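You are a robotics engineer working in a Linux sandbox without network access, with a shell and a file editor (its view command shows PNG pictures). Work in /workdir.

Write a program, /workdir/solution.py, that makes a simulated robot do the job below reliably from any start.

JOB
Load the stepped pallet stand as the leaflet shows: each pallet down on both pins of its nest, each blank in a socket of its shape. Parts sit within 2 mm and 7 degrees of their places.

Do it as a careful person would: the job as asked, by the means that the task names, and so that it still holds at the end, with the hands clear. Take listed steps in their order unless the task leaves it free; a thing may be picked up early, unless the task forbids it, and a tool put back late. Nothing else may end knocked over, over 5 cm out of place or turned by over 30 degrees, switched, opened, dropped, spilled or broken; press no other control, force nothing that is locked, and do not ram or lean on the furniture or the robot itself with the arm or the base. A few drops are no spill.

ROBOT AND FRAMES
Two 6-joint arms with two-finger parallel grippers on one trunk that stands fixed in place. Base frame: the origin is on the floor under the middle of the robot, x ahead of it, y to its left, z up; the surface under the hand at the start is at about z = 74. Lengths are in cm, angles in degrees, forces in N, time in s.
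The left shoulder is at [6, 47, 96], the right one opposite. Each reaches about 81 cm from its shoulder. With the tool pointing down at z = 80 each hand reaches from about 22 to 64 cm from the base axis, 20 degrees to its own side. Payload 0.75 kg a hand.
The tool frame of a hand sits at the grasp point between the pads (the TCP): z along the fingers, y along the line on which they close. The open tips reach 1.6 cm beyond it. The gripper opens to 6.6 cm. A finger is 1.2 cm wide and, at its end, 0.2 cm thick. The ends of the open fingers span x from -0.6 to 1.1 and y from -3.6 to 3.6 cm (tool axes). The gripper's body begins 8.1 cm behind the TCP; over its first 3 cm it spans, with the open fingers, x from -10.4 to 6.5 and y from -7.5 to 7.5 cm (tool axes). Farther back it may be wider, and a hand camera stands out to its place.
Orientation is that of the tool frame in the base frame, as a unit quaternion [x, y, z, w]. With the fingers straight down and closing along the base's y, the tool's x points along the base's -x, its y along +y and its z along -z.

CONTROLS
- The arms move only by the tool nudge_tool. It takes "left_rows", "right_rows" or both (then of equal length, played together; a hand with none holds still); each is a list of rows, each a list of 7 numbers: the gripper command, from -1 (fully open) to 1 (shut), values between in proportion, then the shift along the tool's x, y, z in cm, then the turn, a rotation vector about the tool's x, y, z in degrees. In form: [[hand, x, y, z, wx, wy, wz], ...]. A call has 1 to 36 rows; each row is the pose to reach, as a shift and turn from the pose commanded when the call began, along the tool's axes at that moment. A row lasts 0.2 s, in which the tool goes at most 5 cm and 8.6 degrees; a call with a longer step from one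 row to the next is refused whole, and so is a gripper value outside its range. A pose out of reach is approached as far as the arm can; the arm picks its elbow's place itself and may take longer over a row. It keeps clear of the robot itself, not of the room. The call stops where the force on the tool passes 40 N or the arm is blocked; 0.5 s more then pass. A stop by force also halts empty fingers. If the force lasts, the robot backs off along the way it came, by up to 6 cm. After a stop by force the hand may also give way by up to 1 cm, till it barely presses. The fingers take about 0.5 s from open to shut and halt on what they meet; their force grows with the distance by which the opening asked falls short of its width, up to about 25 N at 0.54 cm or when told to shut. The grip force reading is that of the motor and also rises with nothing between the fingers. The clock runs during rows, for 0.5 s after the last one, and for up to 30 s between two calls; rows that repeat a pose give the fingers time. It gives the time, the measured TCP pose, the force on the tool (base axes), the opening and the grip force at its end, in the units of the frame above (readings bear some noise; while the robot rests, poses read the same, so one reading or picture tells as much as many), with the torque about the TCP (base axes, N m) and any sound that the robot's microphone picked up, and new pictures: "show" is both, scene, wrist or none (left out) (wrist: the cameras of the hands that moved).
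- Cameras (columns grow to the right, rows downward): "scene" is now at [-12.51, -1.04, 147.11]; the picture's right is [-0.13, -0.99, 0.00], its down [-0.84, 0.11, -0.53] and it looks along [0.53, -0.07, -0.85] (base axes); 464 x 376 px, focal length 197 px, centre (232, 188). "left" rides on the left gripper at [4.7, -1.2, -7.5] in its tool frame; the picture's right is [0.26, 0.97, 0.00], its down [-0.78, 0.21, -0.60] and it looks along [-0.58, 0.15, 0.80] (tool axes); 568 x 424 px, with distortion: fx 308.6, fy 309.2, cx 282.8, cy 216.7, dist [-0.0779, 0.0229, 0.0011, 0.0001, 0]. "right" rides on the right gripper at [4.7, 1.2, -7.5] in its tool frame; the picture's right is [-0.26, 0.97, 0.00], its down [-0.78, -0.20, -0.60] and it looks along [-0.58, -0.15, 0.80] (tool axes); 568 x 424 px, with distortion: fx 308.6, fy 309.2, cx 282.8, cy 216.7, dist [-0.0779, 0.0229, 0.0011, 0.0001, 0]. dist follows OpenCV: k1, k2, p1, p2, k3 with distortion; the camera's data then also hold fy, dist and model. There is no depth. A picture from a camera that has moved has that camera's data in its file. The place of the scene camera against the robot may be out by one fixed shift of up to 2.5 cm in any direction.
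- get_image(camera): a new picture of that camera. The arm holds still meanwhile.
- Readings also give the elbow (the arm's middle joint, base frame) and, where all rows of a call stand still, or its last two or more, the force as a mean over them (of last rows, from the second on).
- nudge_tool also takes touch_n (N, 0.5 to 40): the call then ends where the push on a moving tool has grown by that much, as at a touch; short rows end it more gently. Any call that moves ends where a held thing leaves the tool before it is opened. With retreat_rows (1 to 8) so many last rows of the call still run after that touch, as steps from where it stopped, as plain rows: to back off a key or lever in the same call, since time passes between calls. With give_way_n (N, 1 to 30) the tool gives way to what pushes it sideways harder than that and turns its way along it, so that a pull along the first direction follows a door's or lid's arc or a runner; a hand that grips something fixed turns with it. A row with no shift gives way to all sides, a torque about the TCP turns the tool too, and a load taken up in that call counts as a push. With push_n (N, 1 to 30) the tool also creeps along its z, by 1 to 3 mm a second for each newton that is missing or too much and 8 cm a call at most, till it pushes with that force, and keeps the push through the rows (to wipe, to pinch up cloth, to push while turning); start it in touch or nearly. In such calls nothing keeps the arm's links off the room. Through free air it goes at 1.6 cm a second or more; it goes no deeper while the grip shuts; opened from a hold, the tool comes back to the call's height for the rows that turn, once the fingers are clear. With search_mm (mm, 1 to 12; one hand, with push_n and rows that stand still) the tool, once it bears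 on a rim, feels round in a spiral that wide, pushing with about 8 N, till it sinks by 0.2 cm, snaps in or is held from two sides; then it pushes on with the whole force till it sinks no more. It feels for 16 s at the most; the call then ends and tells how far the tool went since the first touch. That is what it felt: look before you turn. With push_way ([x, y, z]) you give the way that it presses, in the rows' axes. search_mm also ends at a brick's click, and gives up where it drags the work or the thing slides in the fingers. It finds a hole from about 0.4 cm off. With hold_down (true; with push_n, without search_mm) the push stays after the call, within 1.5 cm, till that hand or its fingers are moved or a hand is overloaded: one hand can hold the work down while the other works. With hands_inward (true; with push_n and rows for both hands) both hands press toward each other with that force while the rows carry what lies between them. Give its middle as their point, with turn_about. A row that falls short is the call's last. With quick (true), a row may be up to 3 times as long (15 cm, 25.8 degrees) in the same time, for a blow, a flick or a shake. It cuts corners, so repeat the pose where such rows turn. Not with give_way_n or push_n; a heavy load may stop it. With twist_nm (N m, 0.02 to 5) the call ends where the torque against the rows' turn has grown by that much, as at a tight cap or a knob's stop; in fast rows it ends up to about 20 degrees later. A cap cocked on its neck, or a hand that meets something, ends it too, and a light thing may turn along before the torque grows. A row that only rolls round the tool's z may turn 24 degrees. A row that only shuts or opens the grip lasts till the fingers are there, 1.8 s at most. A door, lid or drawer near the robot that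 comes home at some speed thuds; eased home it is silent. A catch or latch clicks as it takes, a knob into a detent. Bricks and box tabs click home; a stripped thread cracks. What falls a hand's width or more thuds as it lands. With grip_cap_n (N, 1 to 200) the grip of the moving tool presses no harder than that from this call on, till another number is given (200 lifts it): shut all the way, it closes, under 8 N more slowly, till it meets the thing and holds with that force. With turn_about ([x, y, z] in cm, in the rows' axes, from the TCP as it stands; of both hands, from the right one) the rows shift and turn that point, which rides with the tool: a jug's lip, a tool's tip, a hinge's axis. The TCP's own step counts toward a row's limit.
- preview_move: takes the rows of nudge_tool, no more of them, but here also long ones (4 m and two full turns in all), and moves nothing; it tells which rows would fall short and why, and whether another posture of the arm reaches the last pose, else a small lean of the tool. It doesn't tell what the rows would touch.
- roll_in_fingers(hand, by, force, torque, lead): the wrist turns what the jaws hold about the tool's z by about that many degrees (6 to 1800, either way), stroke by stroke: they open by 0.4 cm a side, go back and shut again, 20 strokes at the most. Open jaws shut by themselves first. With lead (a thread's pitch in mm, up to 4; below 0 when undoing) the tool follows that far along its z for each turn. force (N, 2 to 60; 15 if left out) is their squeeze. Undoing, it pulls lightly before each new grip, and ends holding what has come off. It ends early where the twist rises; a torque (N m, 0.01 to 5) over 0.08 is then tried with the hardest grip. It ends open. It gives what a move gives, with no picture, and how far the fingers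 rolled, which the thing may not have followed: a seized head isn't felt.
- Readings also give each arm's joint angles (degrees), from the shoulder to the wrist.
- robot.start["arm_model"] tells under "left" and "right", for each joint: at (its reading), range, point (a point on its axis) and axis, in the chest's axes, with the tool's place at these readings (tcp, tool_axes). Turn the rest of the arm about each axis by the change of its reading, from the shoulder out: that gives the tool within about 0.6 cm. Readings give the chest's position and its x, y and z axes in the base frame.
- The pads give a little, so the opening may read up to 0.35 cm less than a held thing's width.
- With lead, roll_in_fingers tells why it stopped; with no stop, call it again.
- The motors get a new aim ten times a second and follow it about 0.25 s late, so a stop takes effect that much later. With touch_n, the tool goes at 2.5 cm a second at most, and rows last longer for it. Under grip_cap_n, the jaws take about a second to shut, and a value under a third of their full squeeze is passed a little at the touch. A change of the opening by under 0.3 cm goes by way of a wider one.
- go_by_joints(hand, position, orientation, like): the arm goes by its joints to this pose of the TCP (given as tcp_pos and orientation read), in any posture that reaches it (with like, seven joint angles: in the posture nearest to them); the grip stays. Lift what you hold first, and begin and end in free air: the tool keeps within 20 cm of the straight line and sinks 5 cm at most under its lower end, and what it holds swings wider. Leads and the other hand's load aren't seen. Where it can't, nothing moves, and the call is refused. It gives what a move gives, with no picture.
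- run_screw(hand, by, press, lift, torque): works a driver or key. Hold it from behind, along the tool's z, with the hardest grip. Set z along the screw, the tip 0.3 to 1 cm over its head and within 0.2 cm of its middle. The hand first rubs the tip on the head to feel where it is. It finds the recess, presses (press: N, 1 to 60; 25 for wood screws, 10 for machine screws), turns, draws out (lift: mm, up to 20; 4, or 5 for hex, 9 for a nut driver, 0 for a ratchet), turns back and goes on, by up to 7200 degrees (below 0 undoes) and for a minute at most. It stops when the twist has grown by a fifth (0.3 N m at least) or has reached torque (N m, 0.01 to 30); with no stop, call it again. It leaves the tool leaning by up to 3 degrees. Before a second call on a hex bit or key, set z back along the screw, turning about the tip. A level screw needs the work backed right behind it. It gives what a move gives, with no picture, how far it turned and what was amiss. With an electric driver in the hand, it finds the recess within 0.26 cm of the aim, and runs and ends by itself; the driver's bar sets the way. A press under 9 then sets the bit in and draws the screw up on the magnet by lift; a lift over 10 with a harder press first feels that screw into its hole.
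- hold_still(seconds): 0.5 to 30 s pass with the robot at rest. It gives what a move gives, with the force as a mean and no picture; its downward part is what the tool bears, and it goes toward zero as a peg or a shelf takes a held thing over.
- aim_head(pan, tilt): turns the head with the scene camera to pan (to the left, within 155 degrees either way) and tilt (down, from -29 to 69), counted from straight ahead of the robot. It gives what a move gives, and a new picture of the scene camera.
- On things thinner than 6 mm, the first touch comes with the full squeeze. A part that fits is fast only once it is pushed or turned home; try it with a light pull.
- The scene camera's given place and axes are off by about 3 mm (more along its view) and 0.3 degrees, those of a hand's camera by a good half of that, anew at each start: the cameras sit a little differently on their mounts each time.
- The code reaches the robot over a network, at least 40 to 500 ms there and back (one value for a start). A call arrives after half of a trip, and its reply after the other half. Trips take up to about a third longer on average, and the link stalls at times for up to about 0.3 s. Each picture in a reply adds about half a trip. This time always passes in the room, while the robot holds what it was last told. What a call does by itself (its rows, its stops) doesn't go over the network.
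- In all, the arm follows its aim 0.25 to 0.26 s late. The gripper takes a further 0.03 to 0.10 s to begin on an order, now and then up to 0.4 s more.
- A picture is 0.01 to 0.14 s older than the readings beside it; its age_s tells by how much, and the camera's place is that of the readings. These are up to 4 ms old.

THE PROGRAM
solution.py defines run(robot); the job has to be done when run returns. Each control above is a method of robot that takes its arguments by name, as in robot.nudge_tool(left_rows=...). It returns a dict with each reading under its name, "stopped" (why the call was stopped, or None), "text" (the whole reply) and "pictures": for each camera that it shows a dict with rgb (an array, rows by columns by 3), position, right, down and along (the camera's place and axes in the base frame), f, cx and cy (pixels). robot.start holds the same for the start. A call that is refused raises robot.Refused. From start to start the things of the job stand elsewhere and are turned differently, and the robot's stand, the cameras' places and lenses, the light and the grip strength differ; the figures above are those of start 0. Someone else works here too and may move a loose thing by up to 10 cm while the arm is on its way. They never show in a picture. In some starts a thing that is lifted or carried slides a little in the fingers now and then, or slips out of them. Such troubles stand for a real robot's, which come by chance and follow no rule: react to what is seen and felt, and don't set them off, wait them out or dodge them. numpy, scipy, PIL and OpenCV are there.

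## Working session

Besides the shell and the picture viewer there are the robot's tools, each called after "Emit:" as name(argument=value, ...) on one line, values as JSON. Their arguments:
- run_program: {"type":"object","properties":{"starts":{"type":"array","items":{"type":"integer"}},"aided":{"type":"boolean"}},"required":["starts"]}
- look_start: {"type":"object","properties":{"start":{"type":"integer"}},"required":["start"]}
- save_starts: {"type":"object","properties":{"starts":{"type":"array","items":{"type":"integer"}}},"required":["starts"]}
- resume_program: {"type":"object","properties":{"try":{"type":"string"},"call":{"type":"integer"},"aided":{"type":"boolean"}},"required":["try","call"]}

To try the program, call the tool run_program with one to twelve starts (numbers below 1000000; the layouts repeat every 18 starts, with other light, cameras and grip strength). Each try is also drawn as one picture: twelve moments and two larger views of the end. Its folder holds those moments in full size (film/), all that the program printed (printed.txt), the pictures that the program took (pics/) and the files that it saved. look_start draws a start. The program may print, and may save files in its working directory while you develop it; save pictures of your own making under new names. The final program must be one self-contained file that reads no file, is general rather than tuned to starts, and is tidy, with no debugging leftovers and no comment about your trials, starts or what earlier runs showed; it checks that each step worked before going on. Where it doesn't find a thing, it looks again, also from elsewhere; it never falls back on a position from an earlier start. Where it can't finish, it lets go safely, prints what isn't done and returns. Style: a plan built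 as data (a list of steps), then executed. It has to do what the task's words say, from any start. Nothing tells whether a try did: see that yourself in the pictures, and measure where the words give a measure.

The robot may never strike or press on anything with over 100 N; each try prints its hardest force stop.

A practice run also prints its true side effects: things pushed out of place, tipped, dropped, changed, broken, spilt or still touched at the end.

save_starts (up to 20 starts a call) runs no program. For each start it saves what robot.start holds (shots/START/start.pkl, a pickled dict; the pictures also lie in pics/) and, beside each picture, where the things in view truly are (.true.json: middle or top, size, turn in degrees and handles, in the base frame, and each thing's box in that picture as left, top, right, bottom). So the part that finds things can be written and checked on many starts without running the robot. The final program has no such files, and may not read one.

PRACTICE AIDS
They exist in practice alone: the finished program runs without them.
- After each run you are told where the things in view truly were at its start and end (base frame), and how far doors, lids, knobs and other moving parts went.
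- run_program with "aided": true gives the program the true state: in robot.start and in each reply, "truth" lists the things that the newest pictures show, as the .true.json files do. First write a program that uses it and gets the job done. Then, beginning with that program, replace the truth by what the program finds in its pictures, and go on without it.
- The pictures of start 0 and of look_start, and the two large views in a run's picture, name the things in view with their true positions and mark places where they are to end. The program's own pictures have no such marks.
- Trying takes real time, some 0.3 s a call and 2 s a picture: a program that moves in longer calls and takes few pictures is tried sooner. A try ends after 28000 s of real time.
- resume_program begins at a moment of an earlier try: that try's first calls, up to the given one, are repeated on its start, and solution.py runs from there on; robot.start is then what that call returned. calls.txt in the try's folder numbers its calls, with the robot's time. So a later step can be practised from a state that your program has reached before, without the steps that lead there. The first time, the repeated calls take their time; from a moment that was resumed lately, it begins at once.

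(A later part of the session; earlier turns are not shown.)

```bash
cd /workdir; f=runs/016_start14/out.txt; grep -vE " look | hold " $f | sed -n 5,32p | cut -c1-170; echo ...; grep -vE " look | hold | sight " $f | tail -50 | cut -c1-170
```

```text
37 100 stock ['st 1.9', 'st 1.1', 'al 1.1', 'al 1.1', 'br 0.5', 'al 0.5', 'br 0.6', 're 1.1', 'bl 1.9', 'gr 1.2', 'gr 1.1', 'bl 1.4', 're 1.0', 'bl 0.5', 're 1.4', 'br 0.
37 100 STEP fetch out hemmed-in parts
37 100 PICK brass None right [ 65.52 -20.47  75.33] cost 19.60 slop 8 width 2.50 opening 4.54 lean 15.65
40 113   hover [0. 0. 0. 0. 0. 0.] 0.00 1.00
40 113 TROUBLE the part is not where it was 
41 116 LOST brass [ 65.52 -20.47  75.33]
41 116 STEP seat the pallet of nest C-3
41 116 PICK blue (2, 2) left [47.06  9.36 75.45] cost 27.70 slop 0 width 4.60 opening 6.40 lean 0.21
44 131   hover [ 0.07  0.05 -0.12  1.23 -0.57 -0.04] 2.71 1.00
46 133   close [-0.01 -0.03  0.04 -0.45 -0.45  0.01] 0.74 468
48 137   shut 4.55 [ 0.02  0.11  0.1  -0.    0.09 -0.  ]
50 139 PUT False [46.5  10.   74.02] cost 17.37 opening 6.40 lean 0.00
54 154   lowered 0.72
57 157 PICK blue (2, 2) right [46.96  9.58 75.36] cost 17.98 slop 0 width 4.60 opening 6.40 lean 37.64
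60 170   hover [ 0.04  0.02 -0.11  0.02  0.01  0.24] 1.14 0.77
62 172   close [-0.02  0.01  0.04 -0.11 -0.25 -0.32] 0.72 349
64 176   shut 4.55 [-0.04 -0.16  0.01 -0.35  0.07 -0.  ]
66 178 PUT True [ 55.7  -25.27  83.62] cost 1.74 opening 6.40 lean 37.50
68 183   sight [ 0.03  0.08 -4.12] [-1.    0.07 -0.02] [1.8, 1.2, 4.2]
70 186   sight [ 0.06 -0.09 -2.26] [-0.82  0.42  0.2 ] [0.8, 1.0, 4.0]
72 187   sight [ 0.09 -0.11 -2.01] [-0.83  0.66 -0.26] [0.6, 1.3, 3.2]
74 189   sight [-0.05  0.02 -1.6 ] [-0.77  0.85 -0.24] [1.4, 1.2, 3.8]
75 191   entered 0.70
76 193   down 0.12
77 193   sight [-0.03 -0.02 -0.12] [-0.8   0.85 -0.26] [-0.4, 1.2, 7.4]
80 198   seated [-0.1   0.01  0.01 -0.25 -0.44 -0.17] 0.06 0.68 296
80 198 STEP seat the pallet of nest C-2
80 198 PICK green (2, 1) left [32.34 23.06 75.21] cost 24.76 slop 0 width 4.60 opening 6.40 lean 0.14
...
538 1019 TROUBLE no round blank can be taken 
538 1019 LOST brass [ 64.63 -15.51  75.89]
540 1025 TROUBLE no round blank can be taken 
540 1025 LOST brass [ 64.62 -15.5   75.95]
542 1031 TROUBLE no round blank can be taken 
542 1031 LOST brass [ 64.62 -15.51  75.92]
544 1036 TROUBLE no round blank can be taken 
544 1036 LOST brass [ 64.63 -15.51  75.9 ]
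546 1042 TROUBLE no round blank can be taken 
546 1042 LOST brass [ 64.63 -15.5   75.93]
548 1048 TROUBLE no round blank can be taken 
548 1048 LOST brass [ 64.63 -15.5   75.91]
550 1054 TROUBLE no round blank can be taken 
550 1054 LOST brass [ 64.64 -15.51  75.9 ]
552 1061 TROUBLE no round blank can be taken 
552 1061 LOST brass [ 64.62 -15.5   75.94]
554 1067 TROUBLE no round blank can be taken 
554 1067 LOST brass [ 64.62 -15.5   75.92]
556 1073 TROUBLE no round blank can be taken 
556 1073 LOST brass [ 64.63 -15.52  75.91]
558 1079 TROUBLE no round blank can be taken 
558 1079 LOST brass [ 64.63 -15.5   75.92]
560 1085 TROUBLE no round blank can be taken 
560 1085 LOST brass [ 64.63 -15.51  75.92]
562 1091 TROUBLE no round blank can be taken 
562 1091 LOST brass [ 64.63 -15.51  75.83]
564 1097 TROUBLE no round blank can be taken 
564 1097 LOST brass [ 64.63 -15.5   75.91]
566 1104 TROUBLE no round blank can be taken 
566 1104 LOST brass [ 64.63 -15.49  75.91]
568 1110 TROUBLE no round blank can be taken 
568 1110 FAILED Traceback (most recent call last):
  File "solution.py", line 2148, in run
    step.action(*step.arguments)
    ~~~~~~~~~~~^^^^^^^^^^^^^^^^^
  File "solution.py", line 1893, in load
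    self.persist(lambda: self.world.seated(name, nest) or self.advance(name, nest))
    ~~~~~~~~~~~~^^^^^^^^^^^^^^^^^^^^^^^^^^^^^^^^^^^^^^^^^^^^^^^^^^^^^^^^^^^^^^^^^^^
  File "solution.py", line 1881, in persist
    raise trouble
  File "solution.py", line 1876, in persist
    if stage():
       ~~~~~^^
  File "solution.py", line 1893, in <lambda>
    self.persist(lambda: self.world.seated(name, nest) or self.advance(name, nest))
                                                          ~~~~~~~~~~~~^^^^^^^^^^^^
  File "solution.py", line 1906, in advance
    raise Trouble(f"no {KINDS[name].name} can be taken")
<run_path>.Trouble: no round blank can be taken
```

```bash
cd /workdir; export OMP_NUM_THREADS=1 OPENBLAS_NUM_THREADS=1; cat dev/show.py; grep -E "^(3[0-9]|4[01]) " runs/016_start14/out.txt | cut -c1-400; python3 dev/show.py 016_start14 40,535,538,540 2 1
```

```text
from lib import *
# usage: show.py rundir n1,n2,.. [cols] [scale] [raw]
def looks(d):
    T=load(d);P={}
    for k,e in T:
        if k=='call' and e['reply'].get('pictures'): P[e['n']]=e['reply']['pictures']
    return {e['n']:{**e,'pic':P[e['n']][e['side']]} for k,e in T if k=='look'}
def items_of(e):
    b=inverse(e['camera']);it=[(STAND,b@e['stand'])]
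    if e['load']: it.append((KINDS[e['load']].shape,inverse(e['mount'])@e['hold']))
    for n,p,nest,pr in e['parts']:
        it.append((KINDS[n].shape,b@(p if nest is None else e['stand']@nest_pose(*nest)@pose((PLATE+BLANK_HEIGHT/2)*KINDS[n].is_blank*Z))))
    return it
_ARMS={}
def restore(d,e):
    '''world, arm and view as they were at a look'''
    if d not in _ARMS:
        st=pickle.load(open(d+'/trace.pkl','rb'))[1]['reply'];st['pictures']={k:pic(p) for k,p in st['pictures'].items()}
        class Rb: start=st
        cal=Calibration(74.);_ARMS[d]=cal,{k:Arm(Rb,k,cal) for k in('right','left')}
    cal,arms=_ARMS[d];cal.values=e['values'];cal.sights['right']=[1];W=World(cal);W.board,W.tray=e['board'],e['tray'];a=arms[e['side']]
    for n,p,nest,pr in e['parts']: q=Part(n,p);q.nest=nest;q.proof=pr;W.parts.append(q)
    a.reply={**a.reply,a.side+'_gripper_width':e['opening']};W.arms=list(arms.values())
    return W,a,a.view(pic(e['pic']))
if __name__=='__main__':
    d=sys.argv[1];d=d if os.path.isdir(d) else 'runs/'+d;L=looks(d);ns=[min(L,key=lambda m:abs(m-int(n))) for n in sys.argv[2].split(',')]
    cols=int(sys.argv[3]) if len(sys.argv)>3 else 2;sc=float(sys.argv[4]) if len(sys.argv)>4 else 1.4;ims=[]
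    for n in ns:
        e=L[n];v=View(pic(e['pic']));ims.append(overlay(v,[] if len(sys.argv)>5 else items_of(e),sc=sc))
    mont(ims,'/tmp/m.png',cols,1,ns)
30 82   look right
32 87   look right 0.68 1078 [-0.05 -0.04 -0.3   0.34 -0.1   0.02]
34 91   look right 0.83 448 [-0.05 -0.02  0.06 -0.15 -0.03 -0.03]
37 100   look left
37 100 stock ['st 1.9', 'st 1.1', 'al 1.1', 'al 1.1', 'br 0.5', 'al 0.5', 'br 0.6', 're 1.1', 'bl 1.9', 'gr 1.2', 'gr 1.1', 'bl 1.4', 're 1.0', 'bl 0.5', 're 1.4', 'br 0.9', 'al 0.0', 'gr 1.1', 'st 1.2'] 0.57
37 100 STEP fetch out hemmed-in parts
37 100 PICK brass None right [ 65.52 -20.47  75.33] cost 19.60 slop 8 width 2.50 opening 4.54 lean 15.65
40 113   look right 0.77 275 [-0.1  -0.07 -0.04 -0.02 -0.04  0.1 ]
40 113   hover [0. 0. 0. 0. 0. 0.] 0.00 1.00
40 113 TROUBLE the part is not where it was 
41 116 LOST brass [ 65.52 -20.47  75.33]
41 116 STEP seat the pallet of nest C-3
41 116 PICK blue (2, 2) left [47.06  9.36 75.45] cost 27.70 slop 0 width 4.60 opening 6.40 lean 0.21
```

View /tmp/m.png

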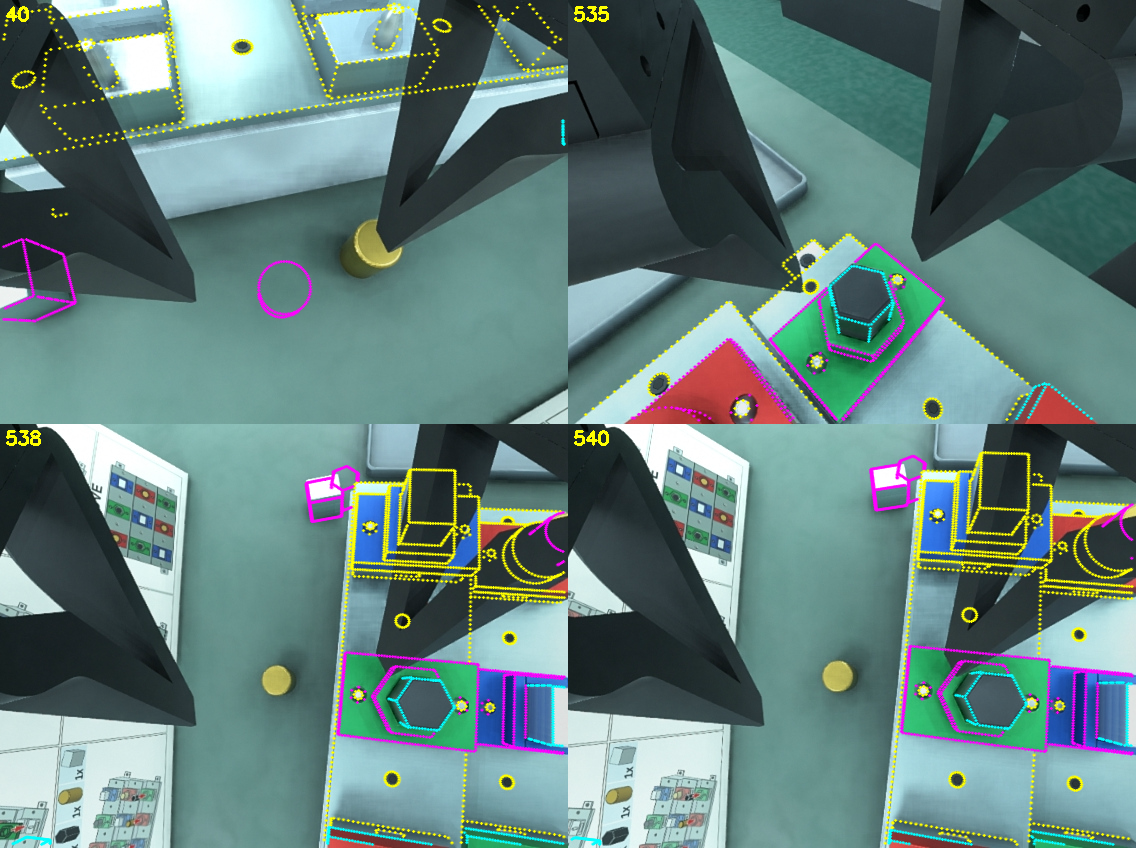

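```bash
cd /workdir; cat src/45_room.py src/40_arm.py
```

```text
# ------------------------------------------------------------------ keeping clear

def skin(corners, spacing):
    """Points all over the convex hull of some corners."""
    points = []
    for a, b, c in np.asarray(corners)[ConvexHull(corners).simplices]:
        count = int(max(norm(a - b), norm(b - c), norm(c - a)) / spacing * 2) + 1
        points += [a + (i * (b - a) + j * (c - a)) / count for i in range(count + 1) for j in range(count + 1 - i)]
    points = np.array(points)
    chosen = list(corners)
    nearest = norm(points[:, None] - np.asarray(corners)).min(axis=1)
    while nearest.max() > 0.7 * spacing:
        chosen.append(points[nearest.argmax()])
        nearest = np.minimum(nearest, norm(points - chosen[-1]))
    return np.array(chosen)


def box(*spans):
    return np.array(list(itertools.product(*spans)), float)


BLADE_SKIN = skin(BLADE, 0.9)
FINGER_SKIN = np.vstack([BLADE_SKIN[BLADE_SKIN[:, 2] > -2.5], skin(BLADE, 1.6), skin(KNUCKLE, 2)])
BODY_SKIN = np.vstack([skin(box(*spans), spacing) for *spans, spacing in (
    ((-2, 1.8), (-7.5, 7.5), (-10, -7.8), 1.8), ((1.8, 6.5), (-2.7, 2.7), (-10, -7.0), 1.8),
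    ((-11, -3), (-2.3, 2.3), (-14.5, -9.6), 2), ((-3.3, 3.3), (-3.3, 3.3), (-23, -9.5), 2.8))])
PLATFORM = box((-20, 18.3), (-63, 63), (76, 84))


class Relief:
    """The height of everything on the bench, also widened by a few margins."""

    CELL, CORNER, CELLS = 0.25, np.array([-10.0, -125.0]), (480, 920)
    MARGINS = (0.0, 0.25, 0.75, 1.5, 2.5)

    def __init__(self, bench, solids):
        heights = np.full(self.CELLS, bench, np.float32)
        for corners in sorted(solids, key=lambda corners: corners[:, 2].max()):
            outline = np.rint(16 * (corners[:, :2] - self.CORNER)[:, ::-1] / self.CELL).astype(np.int32)
            cv2.fillConvexPoly(heights, cv2.convexHull(outline), float(corners[:, 2].max()), shift=4)
        self.bench = bench
        self.heights = [cv2.dilate(heights, disc(margin / self.CELL)) for margin in self.MARGINS]

    def under(self, points, level=0):
        cells = ((points[..., :2] - self.CORNER) / self.CELL + 0.5).astype(np.int32)
        return self.heights[level][cells[..., 0].clip(0, self.CELLS[0] - 1), cells[..., 1].clip(0, self.CELLS[1] - 1)]

    def above(self, frames, points, level):
        """How far the lowest of some points, carried by each frame, is above what lies under it."""
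        placed = points @ frames[:, :3, :3].transpose(0, 2, 1) + frames[:, None, :3, 3]
        return (placed[..., 2] - self.under(placed, level)).min(axis=1, initial=np.inf)

    def room(self, arm, tools, opening):
        """For each pose of the hand: 0 if it would touch something, up to 3 if it is well clear."""
        fingers = np.vstack([on_finger(FINGER_SKIN, side, opening) for side in (-1, 1)])
        forearm = arm.linkage.forearm(tools)
        grade = np.zeros(len(tools), int)
        left = np.flatnonzero((forearm[..., 2] > self.under(forearm, 4)).all(axis=1))
        for level, (finger_gap, body_gap) in enumerate(((0.1, 0.4), (0.1, 1.2), (1.2, 2.0)), 1):
            left = left[self.above(tools[left], BODY_SKIN, level + 1) > body_gap]
            left = left[self.above(tools[left], fingers, level) > finger_gap]
            grade[left] = level
        return grade

    def in_sight(self, eyes, points):
        """Whether nothing stands between the eyes and the points."""
        way = unit(eyes - points)
        clear = np.ones(way.shape[:-1], bool)
        for distance in (1, 2, 3, 4, 5.5, 7, 9, 11, 13, 16):
            probes = points + np.minimum(distance, norm(eyes - points))[..., None] * way
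            clear &= probes[..., 2] > self.under(probes)
        return clear


def raised(arm, tool, rise):
    """A pose higher up, drawn in toward the shoulder as far as the arm's reach needs."""
    inward = unit((arm.linkage.shoulder - tool[:3, 3]) * (1, 1, 0))
    for draw in np.r_[np.arange(0, rise + 0.1, 0.5), -np.arange(0.5, rise, 0.5)]:
        higher = moved(tool, rise * Z + draw * inward)
        if arm.leeway(higher) > min(2, arm.leeway(tool) - 1):
            return higher
    return tool


def route(arm, goal, relief, load=np.zeros((0, 3))):
    """Joint angles along the lowest clear way to a pose: up, across and down."""
    start, linkage = arm.tool, arm.linkage
    rises = (0, 2, 4, 7, 10, 14, 19, 25)
    for up, down in sorted(itertools.product(rises, rises), key=lambda pair: sum(pair) + max(pair)):
        leave, arrive = (linkage.angles(straight(end, raised(arm, end, rise)))
                         for end, rise in ((start, up), (goal, down)))
        count = 3 + int((abs(arrive[-1] - leave[-1]) * (1, 1, 0.6, 0.4, 0.4, 0.2)).max() / 1.3)
        across = np.linspace(leave[-1], arrive[-1], count)
        tools = linkage.tool(across)
        ends = np.minimum(norm(tools[:, :3, 3] - start[:3, 3]), norm(tools[:, :3, 3] - goal[:3, 3])) < 1
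        if ((relief.above(tools, load, 3) > np.where(ends, -9, 1.3)).all()
                and (relief.room(arm, tools, arm.opening) >= np.where(ends, 2, 3)).all()):
            return np.vstack([leave, across, arrive[::-1]])
    raise Trouble("no clear way for the arm")


def lookouts(arm, bench):
    """A spread of easy poses well above the bench, to look around from."""
    q = np.random.default_rng(0).uniform((-100, -45, 25, -40, 20, -165), (100, 62, 150, 40, 115, 165), (30000, 6))
    tools = arm.linkage.tool(q)
    x, y, z = tools[:, :3, 3].T
    return tools[(abs(z - bench - 28) < 16) & (x > 20) & (y * np.sign(arm.linkage.shoulder[1]) > -20)
                 & (tools[:, 2, 2] < -0.4) & (arm.leeway(tools) > 8)][:4000]


def sharpness(arm, tools, points, relief, facing=Z):
    """For each pose, the pixels that a cm at each point would take up; zero where it isn't seen."""
    eyes = (tools @ arm.eye.mount)[:, :3, 3]
    links = eyes[:, None] - points
    steepness = unit(links) @ facing
    seen = arm.eye.sees((points - tools[:, None, :3, 3]) @ tools[:, :3, :3], arm.WIDEST - 1.4, 24) & (steepness > 0.45)
    which, where = np.nonzero(seen)
    seen[which, where] = relief.in_sight(eyes[which], points[where])
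    return seen * arm.eye.lens.focal[0] * np.sqrt(abs(steepness)) / norm(links)


def effort(arm, tools):
    """About how many seconds the way to each pose takes."""
    return abs(arm.linkage.angles(tools) - arm.joints).max(axis=-1) / 38
# ------------------------------------------------------------------ the arms

FINGERS_DOWN = pose(turn=(0, 180, 0))


def twists(axes, centres, point):
    """How a point moves and turns for a degree about each of some axes; one column each."""
    return np.vstack([np.radians(np.cross(axes, point - centres)).T, np.transpose(axes)])


class Linkage:
    """The joints of one arm, counted the same way round on both sides."""

    def __init__(self, model, chest):
        points, at = np.array(model["point"]) + chest, model["at"]
        upper = points[3] - points[1]
        self.shoulder = points[1]
        self.upper, self.fore = norm(upper), norm(points[5] - points[3])
        self.hand = norm(np.array(model["tcp"]) + chest - points[5])
        ahead = np.cross(model["axis"][1], Z)
        self.crank = np.degrees(np.arctan2(upper @ ahead, upper[2])) - at[1]
        self.low, self.high = np.delete(np.array(model["range"]), 2, axis=0).T

    def links(self, q):
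        """The frames of the six joints and of the tool."""
        turns = np.radians(np.asarray(q) + [0, self.crank, -self.crank, 0, 0, 0])
        steps = np.tile(np.eye(4), (7, *turns.shape[:-1], 1, 1))
        for k, (i, j) in enumerate(((0, 1), (2, 0), (2, 0), (0, 1), (2, 0), (0, 1))):
            steps[k, ..., i, i] = steps[k, ..., j, j] = np.cos(turns[..., k])
            steps[k, ..., j, i], steps[k, ..., i, j] = np.sin(turns[..., k]), -np.sin(turns[..., k])
        for k, shift in ((0, self.shoulder), (2, self.upper * Z), (4, self.fore * Z), (6, self.hand * Z)):
            steps[k, ..., :3, 3] = shift
        return list(itertools.accumulate(steps, np.matmul))

    def tool(self, q):
        return self.links(q)[-1]

    def slopes(self, q, point):
        """How a point that rides with the tool moves and turns for a degree of each joint."""
        frames = np.array(self.links(q)[:6])
        return twists(frames[range(6), :3, (2, 1, 1, 2, 1, 2)], frames[:, :3, 3], point)

    def angles(self, tools):
        """Joint angles for tool poses, with the elbow up and the wrist bent down."""
        out = tools[..., :3, 3] - self.hand * tools[..., :3, 2] - self.shoulder
        span = norm(out)
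        swing = np.arctan2(out[..., 1], out[..., 0])
        cosine = (span ** 2 - self.upper ** 2 - self.fore ** 2) / (2 * self.upper * self.fore)
        elbow = np.arccos(np.clip(cosine, -1, 1))
        lean = (np.arctan2(norm(out[..., :2]), out[..., 2])
                - np.arctan2(self.fore * np.sin(elbow), self.upper + self.fore * np.cos(elbow)))
        side = np.stack([-np.sin(swing), np.cos(swing), 0 * swing], axis=-1)
        along = np.cross(side, Z) * np.sin(lean + elbow)[..., None] + Z * np.cos(lean + elbow)[..., None]
        wrist = np.stack([np.cross(side, along), side, along], axis=-2) @ tools[..., :3, :3]
        q = np.stack([swing, lean, elbow, np.arctan2(wrist[..., 1, 2], wrist[..., 0, 2]),
                      np.arccos(np.clip(wrist[..., 2, 2], -1, 1)),
                      np.arctan2(wrist[..., 2, 1], -wrist[..., 2, 0])], axis=-1)
        return np.degrees(q) + [0, -self.crank, self.crank, 0, 0, 0]

    def leeway(self, tools, offsets):
        """Degrees left to the nearest joint stop, straight elbow or straight wrist."""
        q = self.angles(tools) - offsets
        low = np.maximum(self.low, [-120, -90, self.crank + 10, -100, 12, -180])
        high = np.minimum(self.high, [120, 180, 165, 100, 180, 180])
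        return np.minimum(q - low, high - q).min(axis=-1)

    def forearm(self, tools):
        """Points under the forearm."""
        frames = self.links(self.angles(tools))
        elbow, wrist = frames[2][..., None, :3, 3], frames[4][..., None, :3, 3]
        return wrist + np.linspace(0.1, 0.7, 7)[:, None] * (elbow - wrist) - 3.5 * Z


class Eye:
    """A hand's camera: where it sits on the tool, and what the fingers hide from it."""

    def __init__(self, view, tool, opening):
        self.lens = view
        self.listed = inverse(tool) @ view.read
        fit = view.fit(finger_outlines(opening), inverse(self.listed), [0.3] * 3 + [0.01] * 3, (24, 12, 6, 3))
        self.mount = inverse(fit.pose) if fit.share > 0.5 else self.listed
        self.share = fit.share  # DEV
        columns, rows = (np.arange(1.5, size, 4) for size in view.size)
        self.grid = (len(rows), len(columns))
        self.sights = carry(self.mount, 30 * view.rays(np.stack(np.meshgrid(columns, rows), axis=-1)))
        self.masks = {}
        fingers = view.rgb[~widened(self.free(opening), 10)] + 0.5
        self.white = np.median(fingers / fingers.mean(axis=1, keepdims=True), axis=0)

    def free(self, opening):
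        """Which pixels the fingers leave free."""
        opening = round(opening * 20) / 20
        if opening not in self.masks:
            hidden = fingers_shape(opening).hides(self.sights, self.mount[:3, 3], 0.03)
            hidden = cv2.resize(hidden.reshape(self.grid).astype(np.float32), tuple(self.lens.size))
            self.masks[opening] = blurred(hidden, 2) < 0.15
        return self.masks[opening]

    def sees(self, points, opening, border=8):
        """Which points, given in the tool's frame, come into the picture."""
        seen = carry(inverse(self.mount), points)
        self.lens.free = self.free(opening)
        return (seen[..., 2] > 3) & self.lens.shows(self.lens.pixels(seen), border)


class Calibration:
    """The stand's place and the errors of both arms' readings, from sights of the stand."""

    ARM = {"left": slice(4, 16), "right": slice(16, 28)}
    DOUBT = np.r_[50, 50, 0.5, 50, np.tile(np.r_[1.2, 0.8, 0.8, 3.5, 2, 2.5, [0.04] * 3, [0.2] * 3], 2)]
    NOISE = np.diag(np.square([0.04] * 3 + [0.08] * 3))

    def __init__(self, bench):
        self.prior = np.r_[40, 0, bench, np.zeros(25)]
        self.values = self.prior.copy()
        self.sights = {side: [] for side in self.ARM}

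    @property
    def stand(self):
        return pose(self.values[:3], self.values[3] * Z)

    def offsets(self, arm):
        return self.values[self.ARM[arm.side]][:6]

    def mount(self, arm):
        shift, turn = self.values[self.ARM[arm.side]][6:].reshape(2, 3)
        return pose(TIP + shift, turn) @ pose(-TIP) @ arm.eye.mount

    def add(self, arm, fit):
        sights = self.sights[arm.side]
        sights.append((arm, arm.joints, fit))
        if len(sights) > 14:
            postures = np.array([joints for _, joints, _ in sights])
            apart = norm(postures[:, None] - postures) + np.tril(np.full((len(sights),) * 2, np.inf))
            del sights[apart.min(axis=1).argmin()]
        for tolerance in (1e4, 1e3, 100, 20, 20) if len(sights) < 5 else (20, 20):
            self._refine(tolerance)

    def _refine(self, tolerance):
        knowledge = np.diag(self.DOUBT ** -2)
        pull = knowledge @ (self.prior - self.values)
        stand = self.stand
        for arm, joints, fit in itertools.chain(*self.sights.values()):
            joints = joints + self.offsets(arm)
            tip = arm.linkage.tool(joints) @ pose(TIP)
            seen = stand @ inverse(fit.pose) @ inverse(self.mount(arm)) @ pose(TIP)
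            miss = np.r_[gap(tip, seen)]
            by_stand = np.c_[np.eye(6, 3), twists(np.eye(3), stand[:3, 3], seen[:3, 3])]
            slope = np.zeros((6, len(self.values)))
            slope[:, :4] = -by_stand[:, [0, 1, 2, 5]]
            slope[:, self.ARM[arm.side]] = np.c_[arm.linkage.slopes(joints, tip[:3, 3]), np.kron(np.eye(2), tip[:3, :3])]
            trust = np.linalg.inv(by_stand @ fit.spread @ by_stand.T * 4 + self.NOISE)
            trust /= 1 + miss @ trust @ miss / tolerance
            knowledge = knowledge + slope.T @ trust @ slope
            pull = pull + slope.T @ trust @ miss
        self.values = self.values + np.linalg.solve(knowledge, pull)


class Trouble(Exception):
    """A step did not go as meant."""


class Arm:
    """Moves one hand.  The poses that it takes and gives are true ones, not readings."""

    WIDEST = 6.6
    FRICTION = np.array([0.12, 0.64, 0.24, 0.12, 0.11, 0.06])  # degrees by which a joint trails its command
    SAG = 0.025 * np.eye(6)[1]  # degrees for each cm that the wrist is out from the shoulder

    def __init__(self, robot, side, calibration):
        self.robot, self.side, self.calibration = robot, side, calibration
        self.linkage = Linkage(robot.start["arm_model"][side], np.array(robot.start["chest position"]))
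        self.reply = robot.start
        self.joints = self.linkage.angles(self.reading())
        self.eye = Eye(View(robot.start["pictures"][side]), self.reading(), self.opening)
        self.command, self.drag, self.touching = self.joints, np.zeros(6), False
        self.grip = -1.0
        self.load = None  # the part in the fingers
        self.hold = self.taken = None  # its pose in the tool's frame: as last seen, and as it was taken

    def reading(self):
        turn = Rotation.from_quat(self.reply[f"{self.side}_orientation"]).as_rotvec(degrees=True)
        return pose(self.reply[f"{self.side}_tcp_pos"], turn)

    @property
    def opening(self):
        return self.reply[f"{self.side}_gripper_width"]

    @property
    def tool(self):
        return self.linkage.tool(self.joints + self.calibration.offsets(self))

    @property
    def mount(self):
        return self.calibration.mount(self)

    @property
    def camera(self):
        return self.tool @ self.mount

    def leeway(self, tools):
        return self.linkage.leeway(tools, self.calibration.offsets(self))

    def view(self, picture=None):
        view = View(picture or self.robot.get_image(camera=self.side)["pictures"][self.side])
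        view.free, view.white = self.eye.free(self.opening), self.eye.white
        self.joints = self.linkage.angles(view.read @ inverse(self.eye.listed))
        return view

    def commands(self, path):
        """What the joints must be told, against sag and friction, to go along a path of readings."""
        drags, extreme = [self.drag], path[0]
        for joints in path[1:]:
            drags.append(np.where(abs(joints - extreme) > 0.03, np.sign(joints - extreme), drags[-1]))
            extreme = np.where((joints - extreme) * drags[-1] > 0, joints, extreme)
        self.drag = drags[-1]
        out = norm((self.linkage.links(path)[4][:, :3, 3] - self.linkage.shoulder)[:, :2])
        commands = path + self.FRICTION * np.array(drags) - self.SAG * out[:, None]
        return np.vstack([self.command, commands]) if self.touching else commands

    def play(self, commands):
        """Sends one row for each command after the first, which is the present one."""
        for first in range(0, len(commands) - 1, 36):
            aims = self.linkage.tool(commands[first:first + 37])
            rows = [[self.grip, *step[:3, 3].tolist(), *turn_of(step).tolist()] for step in inverse(aims[0]) @ aims[1:]]
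            self.reply = self.robot.nudge_tool(**{f"{self.side}_rows": rows})
            self.joints, self.command = self.linkage.angles(self.reading()), commands[-1]
            stopped = self.reply["stopped"] or ("out of reach" if "out of reach" in self.reply["text"] else None)
            if self.load and self.opening < 0.8:
                self.load.pose, self.load, stopped = self.tool @ self.hold, None, "its fingers are empty"
            if stopped:
                self.touching = False
                raise Trouble(f"the {self.side} arm stopped ({stopped})")

    def follow(self, path, pace, settle):
        """Eases along a path of true joint angles."""
        if self.leeway(self.linkage.tool(path[-1])) < min(-6, self.leeway(self.tool) - 1.5):
            raise Trouble(f"the {self.side} arm does not reach")
        path = path - self.calibration.offsets(self)
        commands = self.commands(path)
        tools = self.linkage.tool(commands)
        turned = Rotation.from_matrix(tools[1:, :3, :3] @ tools[:-1, :3, :3].transpose(0, 2, 1))
        strides = np.max([norm(np.diff(tools[:, :3, 3], axis=0)) / 4.2, np.degrees(turned.magnitude()) / 7.8,
                          abs(np.diff(commands, axis=0)).max(axis=1) / 9], axis=0)
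        progress = np.r_[0, np.cumsum(strides + 1e-6)] / pace
        for count in itertools.count(1):
            ticks = np.arange(count) + 0.5
            speeds = np.minimum(1, np.minimum(ticks / 1.5, (count - ticks) / 2.5))
            if speeds.sum() >= progress[-1]:
                break
        marks = np.r_[0, np.cumsum(speeds) / speeds.sum(), np.ones(settle)] * progress[-1]
        self.touching = False
        self.play(np.array([np.interp(marks, progress, column) for column in commands.T]).T)
        trace("move", side=self.side, start=path[0], goal=path[-1], drag=self.drag, joints=self.joints, count=count, pace=pace)  # DEV

    def slide(self, goal, pace=0.4):
        """Moves the tool in a straight line through free air."""
        self.follow(self.linkage.angles(straight(self.tool, goal)), pace, 1)

    def lower(self, goal, pace=0.12):
        """Moves the tool gently toward a pose where it may touch; tells by how much it stays above it."""
        self.slide(goal, pace)
        self.touching = True
        return self.tool[2, 3] - goal[2, 3]

    def creep(self, point, shifts, turn=(0, 0, 0)):
        """Takes a point that rides with the tool through some small shifts, one to a row.

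        The big joints stick most, so they only go on up or down, and the wrist does the steering.
        """
        slopes = self.linkage.slopes(self.joints + self.calibration.offsets(self), point)
        means = np.c_[np.linalg.solve(slopes, np.eye(6)[2]), np.eye(6)[:, [0, 3, 4, 5]]]
        care = np.diag([50, 50, 25, 1, 1, 2.5])
        gains = means @ np.linalg.pinv(np.vstack([care @ slopes @ means, np.diag([0, 6, 1, 1, 1])]))[:, :6] @ care
        commands = [self.command]
        for step in np.diff(np.c_[shifts, np.tile(turn, (len(shifts), 1))] @ gains.T, axis=0, prepend=0):
            drag = np.where(abs(step) > 0.03, np.sign(step), self.drag)
            commands.append(commands[-1] + step + (drag - self.drag) * self.FRICTION * (0.4, 0, 0, 0.4, 0.4, 0.4))
            self.drag = drag
        self.touching = True
        self.play(np.array(commands))

    def set_opening(self, opening):
        """The opening that the fingers take with the next rows."""
        self.grip = float(np.clip(1 - 2 * opening / self.WIDEST, -1, 1))

    def jaws(self, opening):
        self.set_opening(opening)
        if abs(self.opening - min(opening, self.WIDEST)) > 0.15:
            self.play(np.array([self.command] * 3))


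def straight(start, end):
    shift, turn = gap(start, end)
    count = 2 + int(norm(shift) / 0.7 + norm(turn) / 3)
    return np.array([moved(start, shift * part, turn * part) for part in np.linspace(0, 1, count)])
```

```bash
cd /workdir; cat dev/plan.py dev/wl.py; grep -E "slop [1-9]" runs/01[456]_*/out.txt | cut -c1-170; ls dev
```

```text
from wl import *
import lib
# plays the planner through whole jobs, without moving anything
class FS: pass
class R_: Refused=KeyError
def sim(s,jitter=0):
    W,arms=world(s);sc=FS();sc.world=W;sc.arms=arms;sc.colours=col;sc.robot=R_;sc.search=lambda *a:0;o=[];t=time.time();rng=np.random.default_rng(jitter)
    for p in W.parts: p.pose=moved(p.pose,rng.normal(0,.3*(jitter>0),3)*(1,1,.2),rng.normal(0,2*(jitter>0))*Z)
    class L(Loader):
        def pick(s,part,m):
            W.parts.remove(part);m.arm.hold=inverse(m.grasp.tool);s.t=m;s.p=part;sl=norm(gap(part.pose,m.goal)[1]);s.sl=sl;return True
        def put(s,pl,tk,nest):
            m,seat=pl.next_move(tk.arm,tk.grasp);p=s.p;lean=lambda m:round(180-tilt_of(m.goal@m.grasp.tool))
            if m is None: o.append('NOPUT');m=tk
            if nest is None or s.sl>1 or p.kind.is_blank and tk.cost>17: o.append(f"[{'' if nest else 'clear '}{p.name[:2]} {tk.arm.side[0]}{tk.cost:.0f} s{s.sl:.0f} {lean(tk)}>{lean(m)}{'' if seat else m.goal[:2,3].round()}]")
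            else: o.append('.' if seat else '+')
            p.pose=m.goal;W.parts.append(p);p.nest=nest if seat else None
        def lose(s,p): o.append(f'FAIL{p.name}{p.middle.round()}');raise SystemError
    l=L(sc)
    try:
      for bl in(False,True):
        l.make_room()
        for nest in NESTS[::-1]: l.load(nest,bl)
    except (SystemError,Trouble) as e: o.append(str(e))
    print(s,''.join(o),round(time.time()-t),flush=True)
for s in eval(sys.argv[1]) if __name__=='__main__' else (): sim(s,int(sys.argv[2]) if len(sys.argv)>2 else 0)
from lib import *
import time
RW=pickle.load(open('dev/worlds.pkl','rb'))
col=dict(zip(NESTS,[{'r':'red','g':'green','b':'blue'}[c] for c in'brggbrrgb']))
def world(s):
    r=RW[s];cal=Calibration(74.);cal.values=r['values'];cal.sights['right']=[1];arms=list(fake_arms(s,cal).values());W=World(cal);W.board=r['board'];W.tray=r['tray'];W.bare=r['bare']
    for n in KINDS:
        for m,p,pr in sorted([x for x in r['parts'] if x[0]==n],key=lambda x:-x[2])[:3]:
            q=Part(m,p);q.proof=1;W.parts.append(q);W.trodden|=norm(CHART-q.middle[:2])<q.kind.radius+1.5
            if is_flat(q.kind,p): q.pose=levelled(q.kind,p);q.pose[2,3]=Relief(W.bench,W.floors()).under(q.middle)+q.kind.depth(q.pose)
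    return W,arms
def fill(W,blanks):
    for nest in NESTS:
        for n in [col[nest]]+[BLANK_FOR[col[nest]]]*int(blanks): q=Part(n,np.eye(4));q.nest=nest;q.proof=1;W.parts.append(q)
runs/016_start14/out.txt:37 100 PICK brass None right [ 65.52 -20.47  75.33] cost 19.60 slop 8 width 2.50 opening 4.54 lean 15.65
an2.py
an3.pkl
an3.py
an4.py
an5.py
ba0.py
cam0.pkl
coll.py
crop.py
db.pkl
det.py
det2.py
ed.py
ev.py
exp2.py
exp3.py
exp4.py
exp5.py
exp6.py
exp7.py
exp8.py
exp9.py
expbase.py
feat.py
fit_bl.py
fit_fing.py
fit_pal.py
fit_stand.py
fr.py
hand.py
hold.py
hold2.py
lib.py
lint.py
mont.py
moves.py
plan.py
show.py
sum.sh
t.py
t2.py
tight.pkl
tight.py
tracer.py
wl.py
worlds.pkl
```

```bash
cd /workdir; cat src/20_models.py
```

```text
# ------------------------------------------------------------------ the things of the job

ROW_PITCH, ROW_RISE, COLUMN_PITCH, LOWEST_STEP = 8.2, 3.0, 10.0, 1.8
NEST_HEIGHT, PIN_OFFSET, PIN_HEIGHT = 1.8, 2.7, 1.4
PLATE, PALLET_HEIGHT, BLANK_HEIGHT = 1.2, 2.4, 3.4
NESTS = [(row, column) for row in range(3) for column in range(3)]


def nest_pose(row, column):
    """The top of a nest in the stand's frame: x up the steps, z up from the bench."""
    return pose(((row - 1) * ROW_PITCH, (1 - column) * COLUMN_PITCH,
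                 LOWEST_STEP + row * ROW_RISE + NEST_HEIGHT))


SCREWS = np.array([((row - 1) * ROW_PITCH, y, LOWEST_STEP + row * ROW_RISE + 0.03)
                   for row in range(3) for y in (14.1, 5, -5, -14.1)])


def stand_shape():
    shape = Shape(0.3)
    for screw in SCREWS:
        shape.circle(screw, 0.43, 20)
    for row in range(3):
        x, z = (row - 1) * ROW_PITCH, LOWEST_STEP + row * ROW_RISE
        tread = rectangle(x - 4.28, x + (3.78 if row == 2 else 4.4), -15.19, 15.19)
        shape.slab(tread, 0, z).loop(tread, z)
    for x, y in itertools.product((-9.5, 9.5), (-15.8, 15.8)):
        lug = oblong(1.4, 1.4) + (x, y)
        shape.slab(lug, 0, 0.6).loop(lug, 0.6)
    for nest in NESTS:
        *middle, top = nest_pose(*nest)[:3, 3]
        foot, floor = top - NEST_HEIGHT, top - 1.22
        block, groove = oblong(3.48, 2.09) + middle, oblong(0.81, 2.09) + middle
        shape.slab(block, foot, floor).loop(block, foot)
        shape.uprights(block, foot, top)
        shape.loop(groove, floor)
        shape.uprights(groove, floor, top)
        for end in (-1, 1):
            pad = rectangle(end * 0.81, end * 3.48, -2.09, 2.09) + middle
            pin = np.add(middle, (end * PIN_OFFSET, 0))
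            shape.slab(pad, foot, top - 0.02).loop(pad, top - 0.02)
            shape.slab(polygon(0.39, 6) + pin, top, top + 1.1).barrel(pin, 0.39, top, top + 0.9)
            shape.circle((*pin, top), 0.39, 12)
            shape.circle((*pin, top + PIN_HEIGHT), 0.23, 8)
    return shape


def pallet_shape(outer, inner):
    """A plate with two holes and a socket; x runs through the holes."""
    shape = Shape(0.15)
    plate, top = PLATE - 0.04, PALLET_HEIGHT - 0.05
    shape.slab(oblong(3.59, 2.29), 0.02, plate).wall(oblong(3.59, 2.29), 0.02, plate)
    for end, z in itertools.product((-1, 1), (0.02, plate)):
        shape.circle((end * PIN_OFFSET, 0, z), 0.425, 24)
    for k in range(len(outer)):
        shape.slab(np.array([outer[k - 1], outer[k], inner[k], inner[k - 1]]), plate - 0.1, top)
    if len(outer) > 6:
        for radius, z in itertools.product((norm(outer[0]), norm(inner[0] + inner[1]) / 2), (plate, top)):
            shape.circle((0, 0, z), radius, 60)
        shape.barrel((0, 0), norm(outer[0]), plate, top)
    else:
        shape.wall(outer, plate, top)
        shape.wall(inner, plate, top)
    return shape


def blank_shape(outline):
    """A prism with bevelled ends; its origin is its middle."""
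    shape, end = Shape(0.12, 0.07), BLANK_HEIGHT / 2 - 0.05
    rim = outline * (1 - 0.04 / norm(outline))[:, None]
    shape.slab(rim, -end, end)
    if len(outline) > 6:
        for z in (-end, end):
            shape.circle((0, 0, z), norm(rim[0]), 60)
        shape.barrel((0, 0), norm(outline[0]), 0.05 - end, end - 0.05)
    else:
        for z in (-end, end):
            shape.loop(rim, z)
        shape.uprights(outline, 0.05 - end, end - 0.05)
    return shape


class Kind:
    """One sort of part.

    holds are the ways to pinch its sides: the bearing of the closing line, the width, the lowest and
    highest level that the fingertips may use, and a cost.  rests are the tilts at which it stays put.
    """

    def __init__(self, name, shape, turns, holds, rests, contour=None):
        self.name, self.shape, self.contour, self.holds = name, shape, contour or shape, holds
        corners = np.vstack(shape.corners)
        self.corners = corners[ConvexHull(corners).vertices]
        self.middle = (corners.min(axis=0) + corners.max(axis=0)) / 2
        self.radius = norm(corners - self.middle).max()
        self.is_blank = norm(self.middle) < 0.1
        self.twins = np.array([pose(turn=360 / turns * k * Z) @ pose(turn=180 * flip * X)
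                               for flip in range(1 + self.is_blank) for k in range(turns)])
        self.rests = [pose(turn=tilt) for tilt in ((0, 0, 0), *rests)]
        self.is_round = turns > 6

    def depth(self, frame):
        """How far its lowest point lies under its origin."""
        return -(self.corners @ frame[2, :3]).min() + (0.05 if self.is_blank else 0.02) * abs(frame[2, 2])

    def nearest_twin(self, frame, like):
        """Of the poses that look the same as frame, the one that is turned most like another."""
        twins = frame @ self.twins
        twin = twins[np.einsum("nij,ij->n", twins[:, :3, :3], like[:3, :3]).argmax()]
        return twin @ pose(turn=turn_of(inverse(twin) @ like) * Z) if self.is_round else twin


STAND = stand_shape()
TOPPLED = ((90, 0, 0), (0, 90, 0), (180, 0, 0))
BY_PLATE = (90, 4.6, 0, PLATE, 0)
ON_BOSS, OVER_SOCKET = (PLATE, PALLET_HEIGHT, 3), (-0.2, BLANK_HEIGHT / 2)
KINDS = {
    "red": Kind("red pallet", pallet_shape(polygon(1.83, 16), polygon(1.3, 16)), 2,
                [BY_PLATE] + [(bearing, 3.66, *ON_BOSS) for bearing in range(0, 180, 30)], TOPPLED),
    "green": Kind("green pallet", pallet_shape(polygon(1.94, 6), polygon(1.32, 6)), 2,
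                  [BY_PLATE] + [(bearing, 3.36, *ON_BOSS) for bearing in (30, 90, 150)], TOPPLED),
    "blue": Kind("blue pallet", pallet_shape(oblong(1.79, 2.07), oblong(1.16, 1.55)), 2,
                 [BY_PLATE, (0, 3.58, *ON_BOSS), (90, 4.14, *ON_BOSS)], TOPPLED),
    "brass": Kind("round blank", blank_shape(polygon(1.25, 24)), 24, [(90, 2.5, *OVER_SOCKET, 0)], TOPPLED[:1],
                  Contour(polygon(1.1, 48), BLANK_HEIGHT / 2, 0.15)),
    "steel": Kind("hexagon blank", blank_shape(polygon(1.27, 6)), 6,
                  [(90, 2.2, *OVER_SOCKET, 0), (0, 2.54, *OVER_SOCKET, 6)], TOPPLED[:1],
                  Contour(polygon(1.145, 6), BLANK_HEIGHT / 2, 0.1)),
    "aluminium": Kind("aluminium block", blank_shape(oblong(1.1, 1.5)), 2,
                      [(0, 2.2, *OVER_SOCKET, 0), (90, 3.0, *OVER_SOCKET, 0)], TOPPLED[:2],
                      Contour(oblong(0.95, 1.35), BLANK_HEIGHT / 2, 0.15))}
BLANK_FOR = {"red": "brass", "green": "steel", "blue": "aluminium"}

# The leaflet's board stands on the bench with x to its right; on its face, y runs upward.
BOARD_WIDTH, BOARD_HEIGHT = 42.5, 30.2
BOARD_FACE = pose((-BOARD_WIDTH / 2, 0, -0.4), 61 * X)
PLAN_MIDDLE, PLAN_PITCH = np.array([34.8, 4.7]), np.array([2.95, 2.42])


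def plan_spot(row, column):
    """Where on the face the leaflet's view from above draws a nest."""
    return np.r_[PLAN_MIDDLE + PLAN_PITCH * (column - 1, row - 1), 0]


def board_shape():
    shape, face = Shape(0.5), rectangle(0, BOARD_WIDTH, 0, BOARD_HEIGHT)
    shape.solid(carry(BOARD_FACE, np.vstack([at_height(face, -0.4), at_height(face, 0)])))
    for outline in [face] + [oblong(0.66, 1.05) + plan_spot(*nest)[:2] for nest in NESTS]:
        ring = carry(BOARD_FACE, at_height(outline, 0))
        for a, b in zip(ring, np.roll(ring, 1, axis=0)):
            shape.line(a, b)
    return shape


BOARD = board_shape()

TRAY_HALF, TRAY_RIM, TRAY_FLOOR = np.array([12.5, 11.5]), 1.6, 0.4


def tray_shape():
    shape, outer, inner = Shape(0.5), oblong(*TRAY_HALF), oblong(*TRAY_HALF - 0.5)
    for k in range(4):
        shape.slab(np.array([outer[k - 1], outer[k], inner[k], inner[k - 1]]), 0, TRAY_RIM)
    shape.loop(oblong(*TRAY_HALF - 0.2), TRAY_RIM)
    return shape


TRAY = tray_shape()

# A finger's corners: along the tool's x, outward from its gripping face, along the tool's z.
TIP = np.array([0.35, 0, 1.58])
BLADE = np.array([[0.86, 0, 1.6], [-0.12, 0, 1.6], [0.82, 0.25, 1.6], [-0.12, 0.25, 1.6],
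                  [-2.94, 0.77, -6], [-2.94, 3.7, -6], [2.1, 3.25, -5], [2.1, 0.66, -4.4]])
KNUCKLE = np.array([(x, y, z) for y in (0.66, 3.9) for x, z in (
    (-2.94, -6), (-2.94, -8.1), (1.5, -8.1), (2.55, -5.6), (2.76, -5.0), (2.65, -4.6), (1.9, -4.0))])


def on_finger(points, side, opening):
    return (np.asarray(points) + opening / 2 * Y) * (1, side, 1)


def fingers_shape(opening):
    shape = Shape(0.1)
    for side in (-1, 1):
        shape.solid(on_finger(BLADE, side, opening)).solid(on_finger(KNUCKLE, side, opening))
    return shape


def finger_outlines(opening):
    """Only the fingers' edges that stand out against the room."""
    shape = Shape(0.1).slab(oblong(1, 1), -21, -20)
    for side in (-1, 1):
        for ends in (((0.7, 0, 1.58), (0.04, 0, 1.58)), ((-0.228, 0.014, 1.3), (-2.194, 0.565, -4)),
                     ((0.87, 0.372, 1.3), (1.515, 1.866, -2))):
            shape.line(*on_finger(ends, side, opening))
    return shape
```

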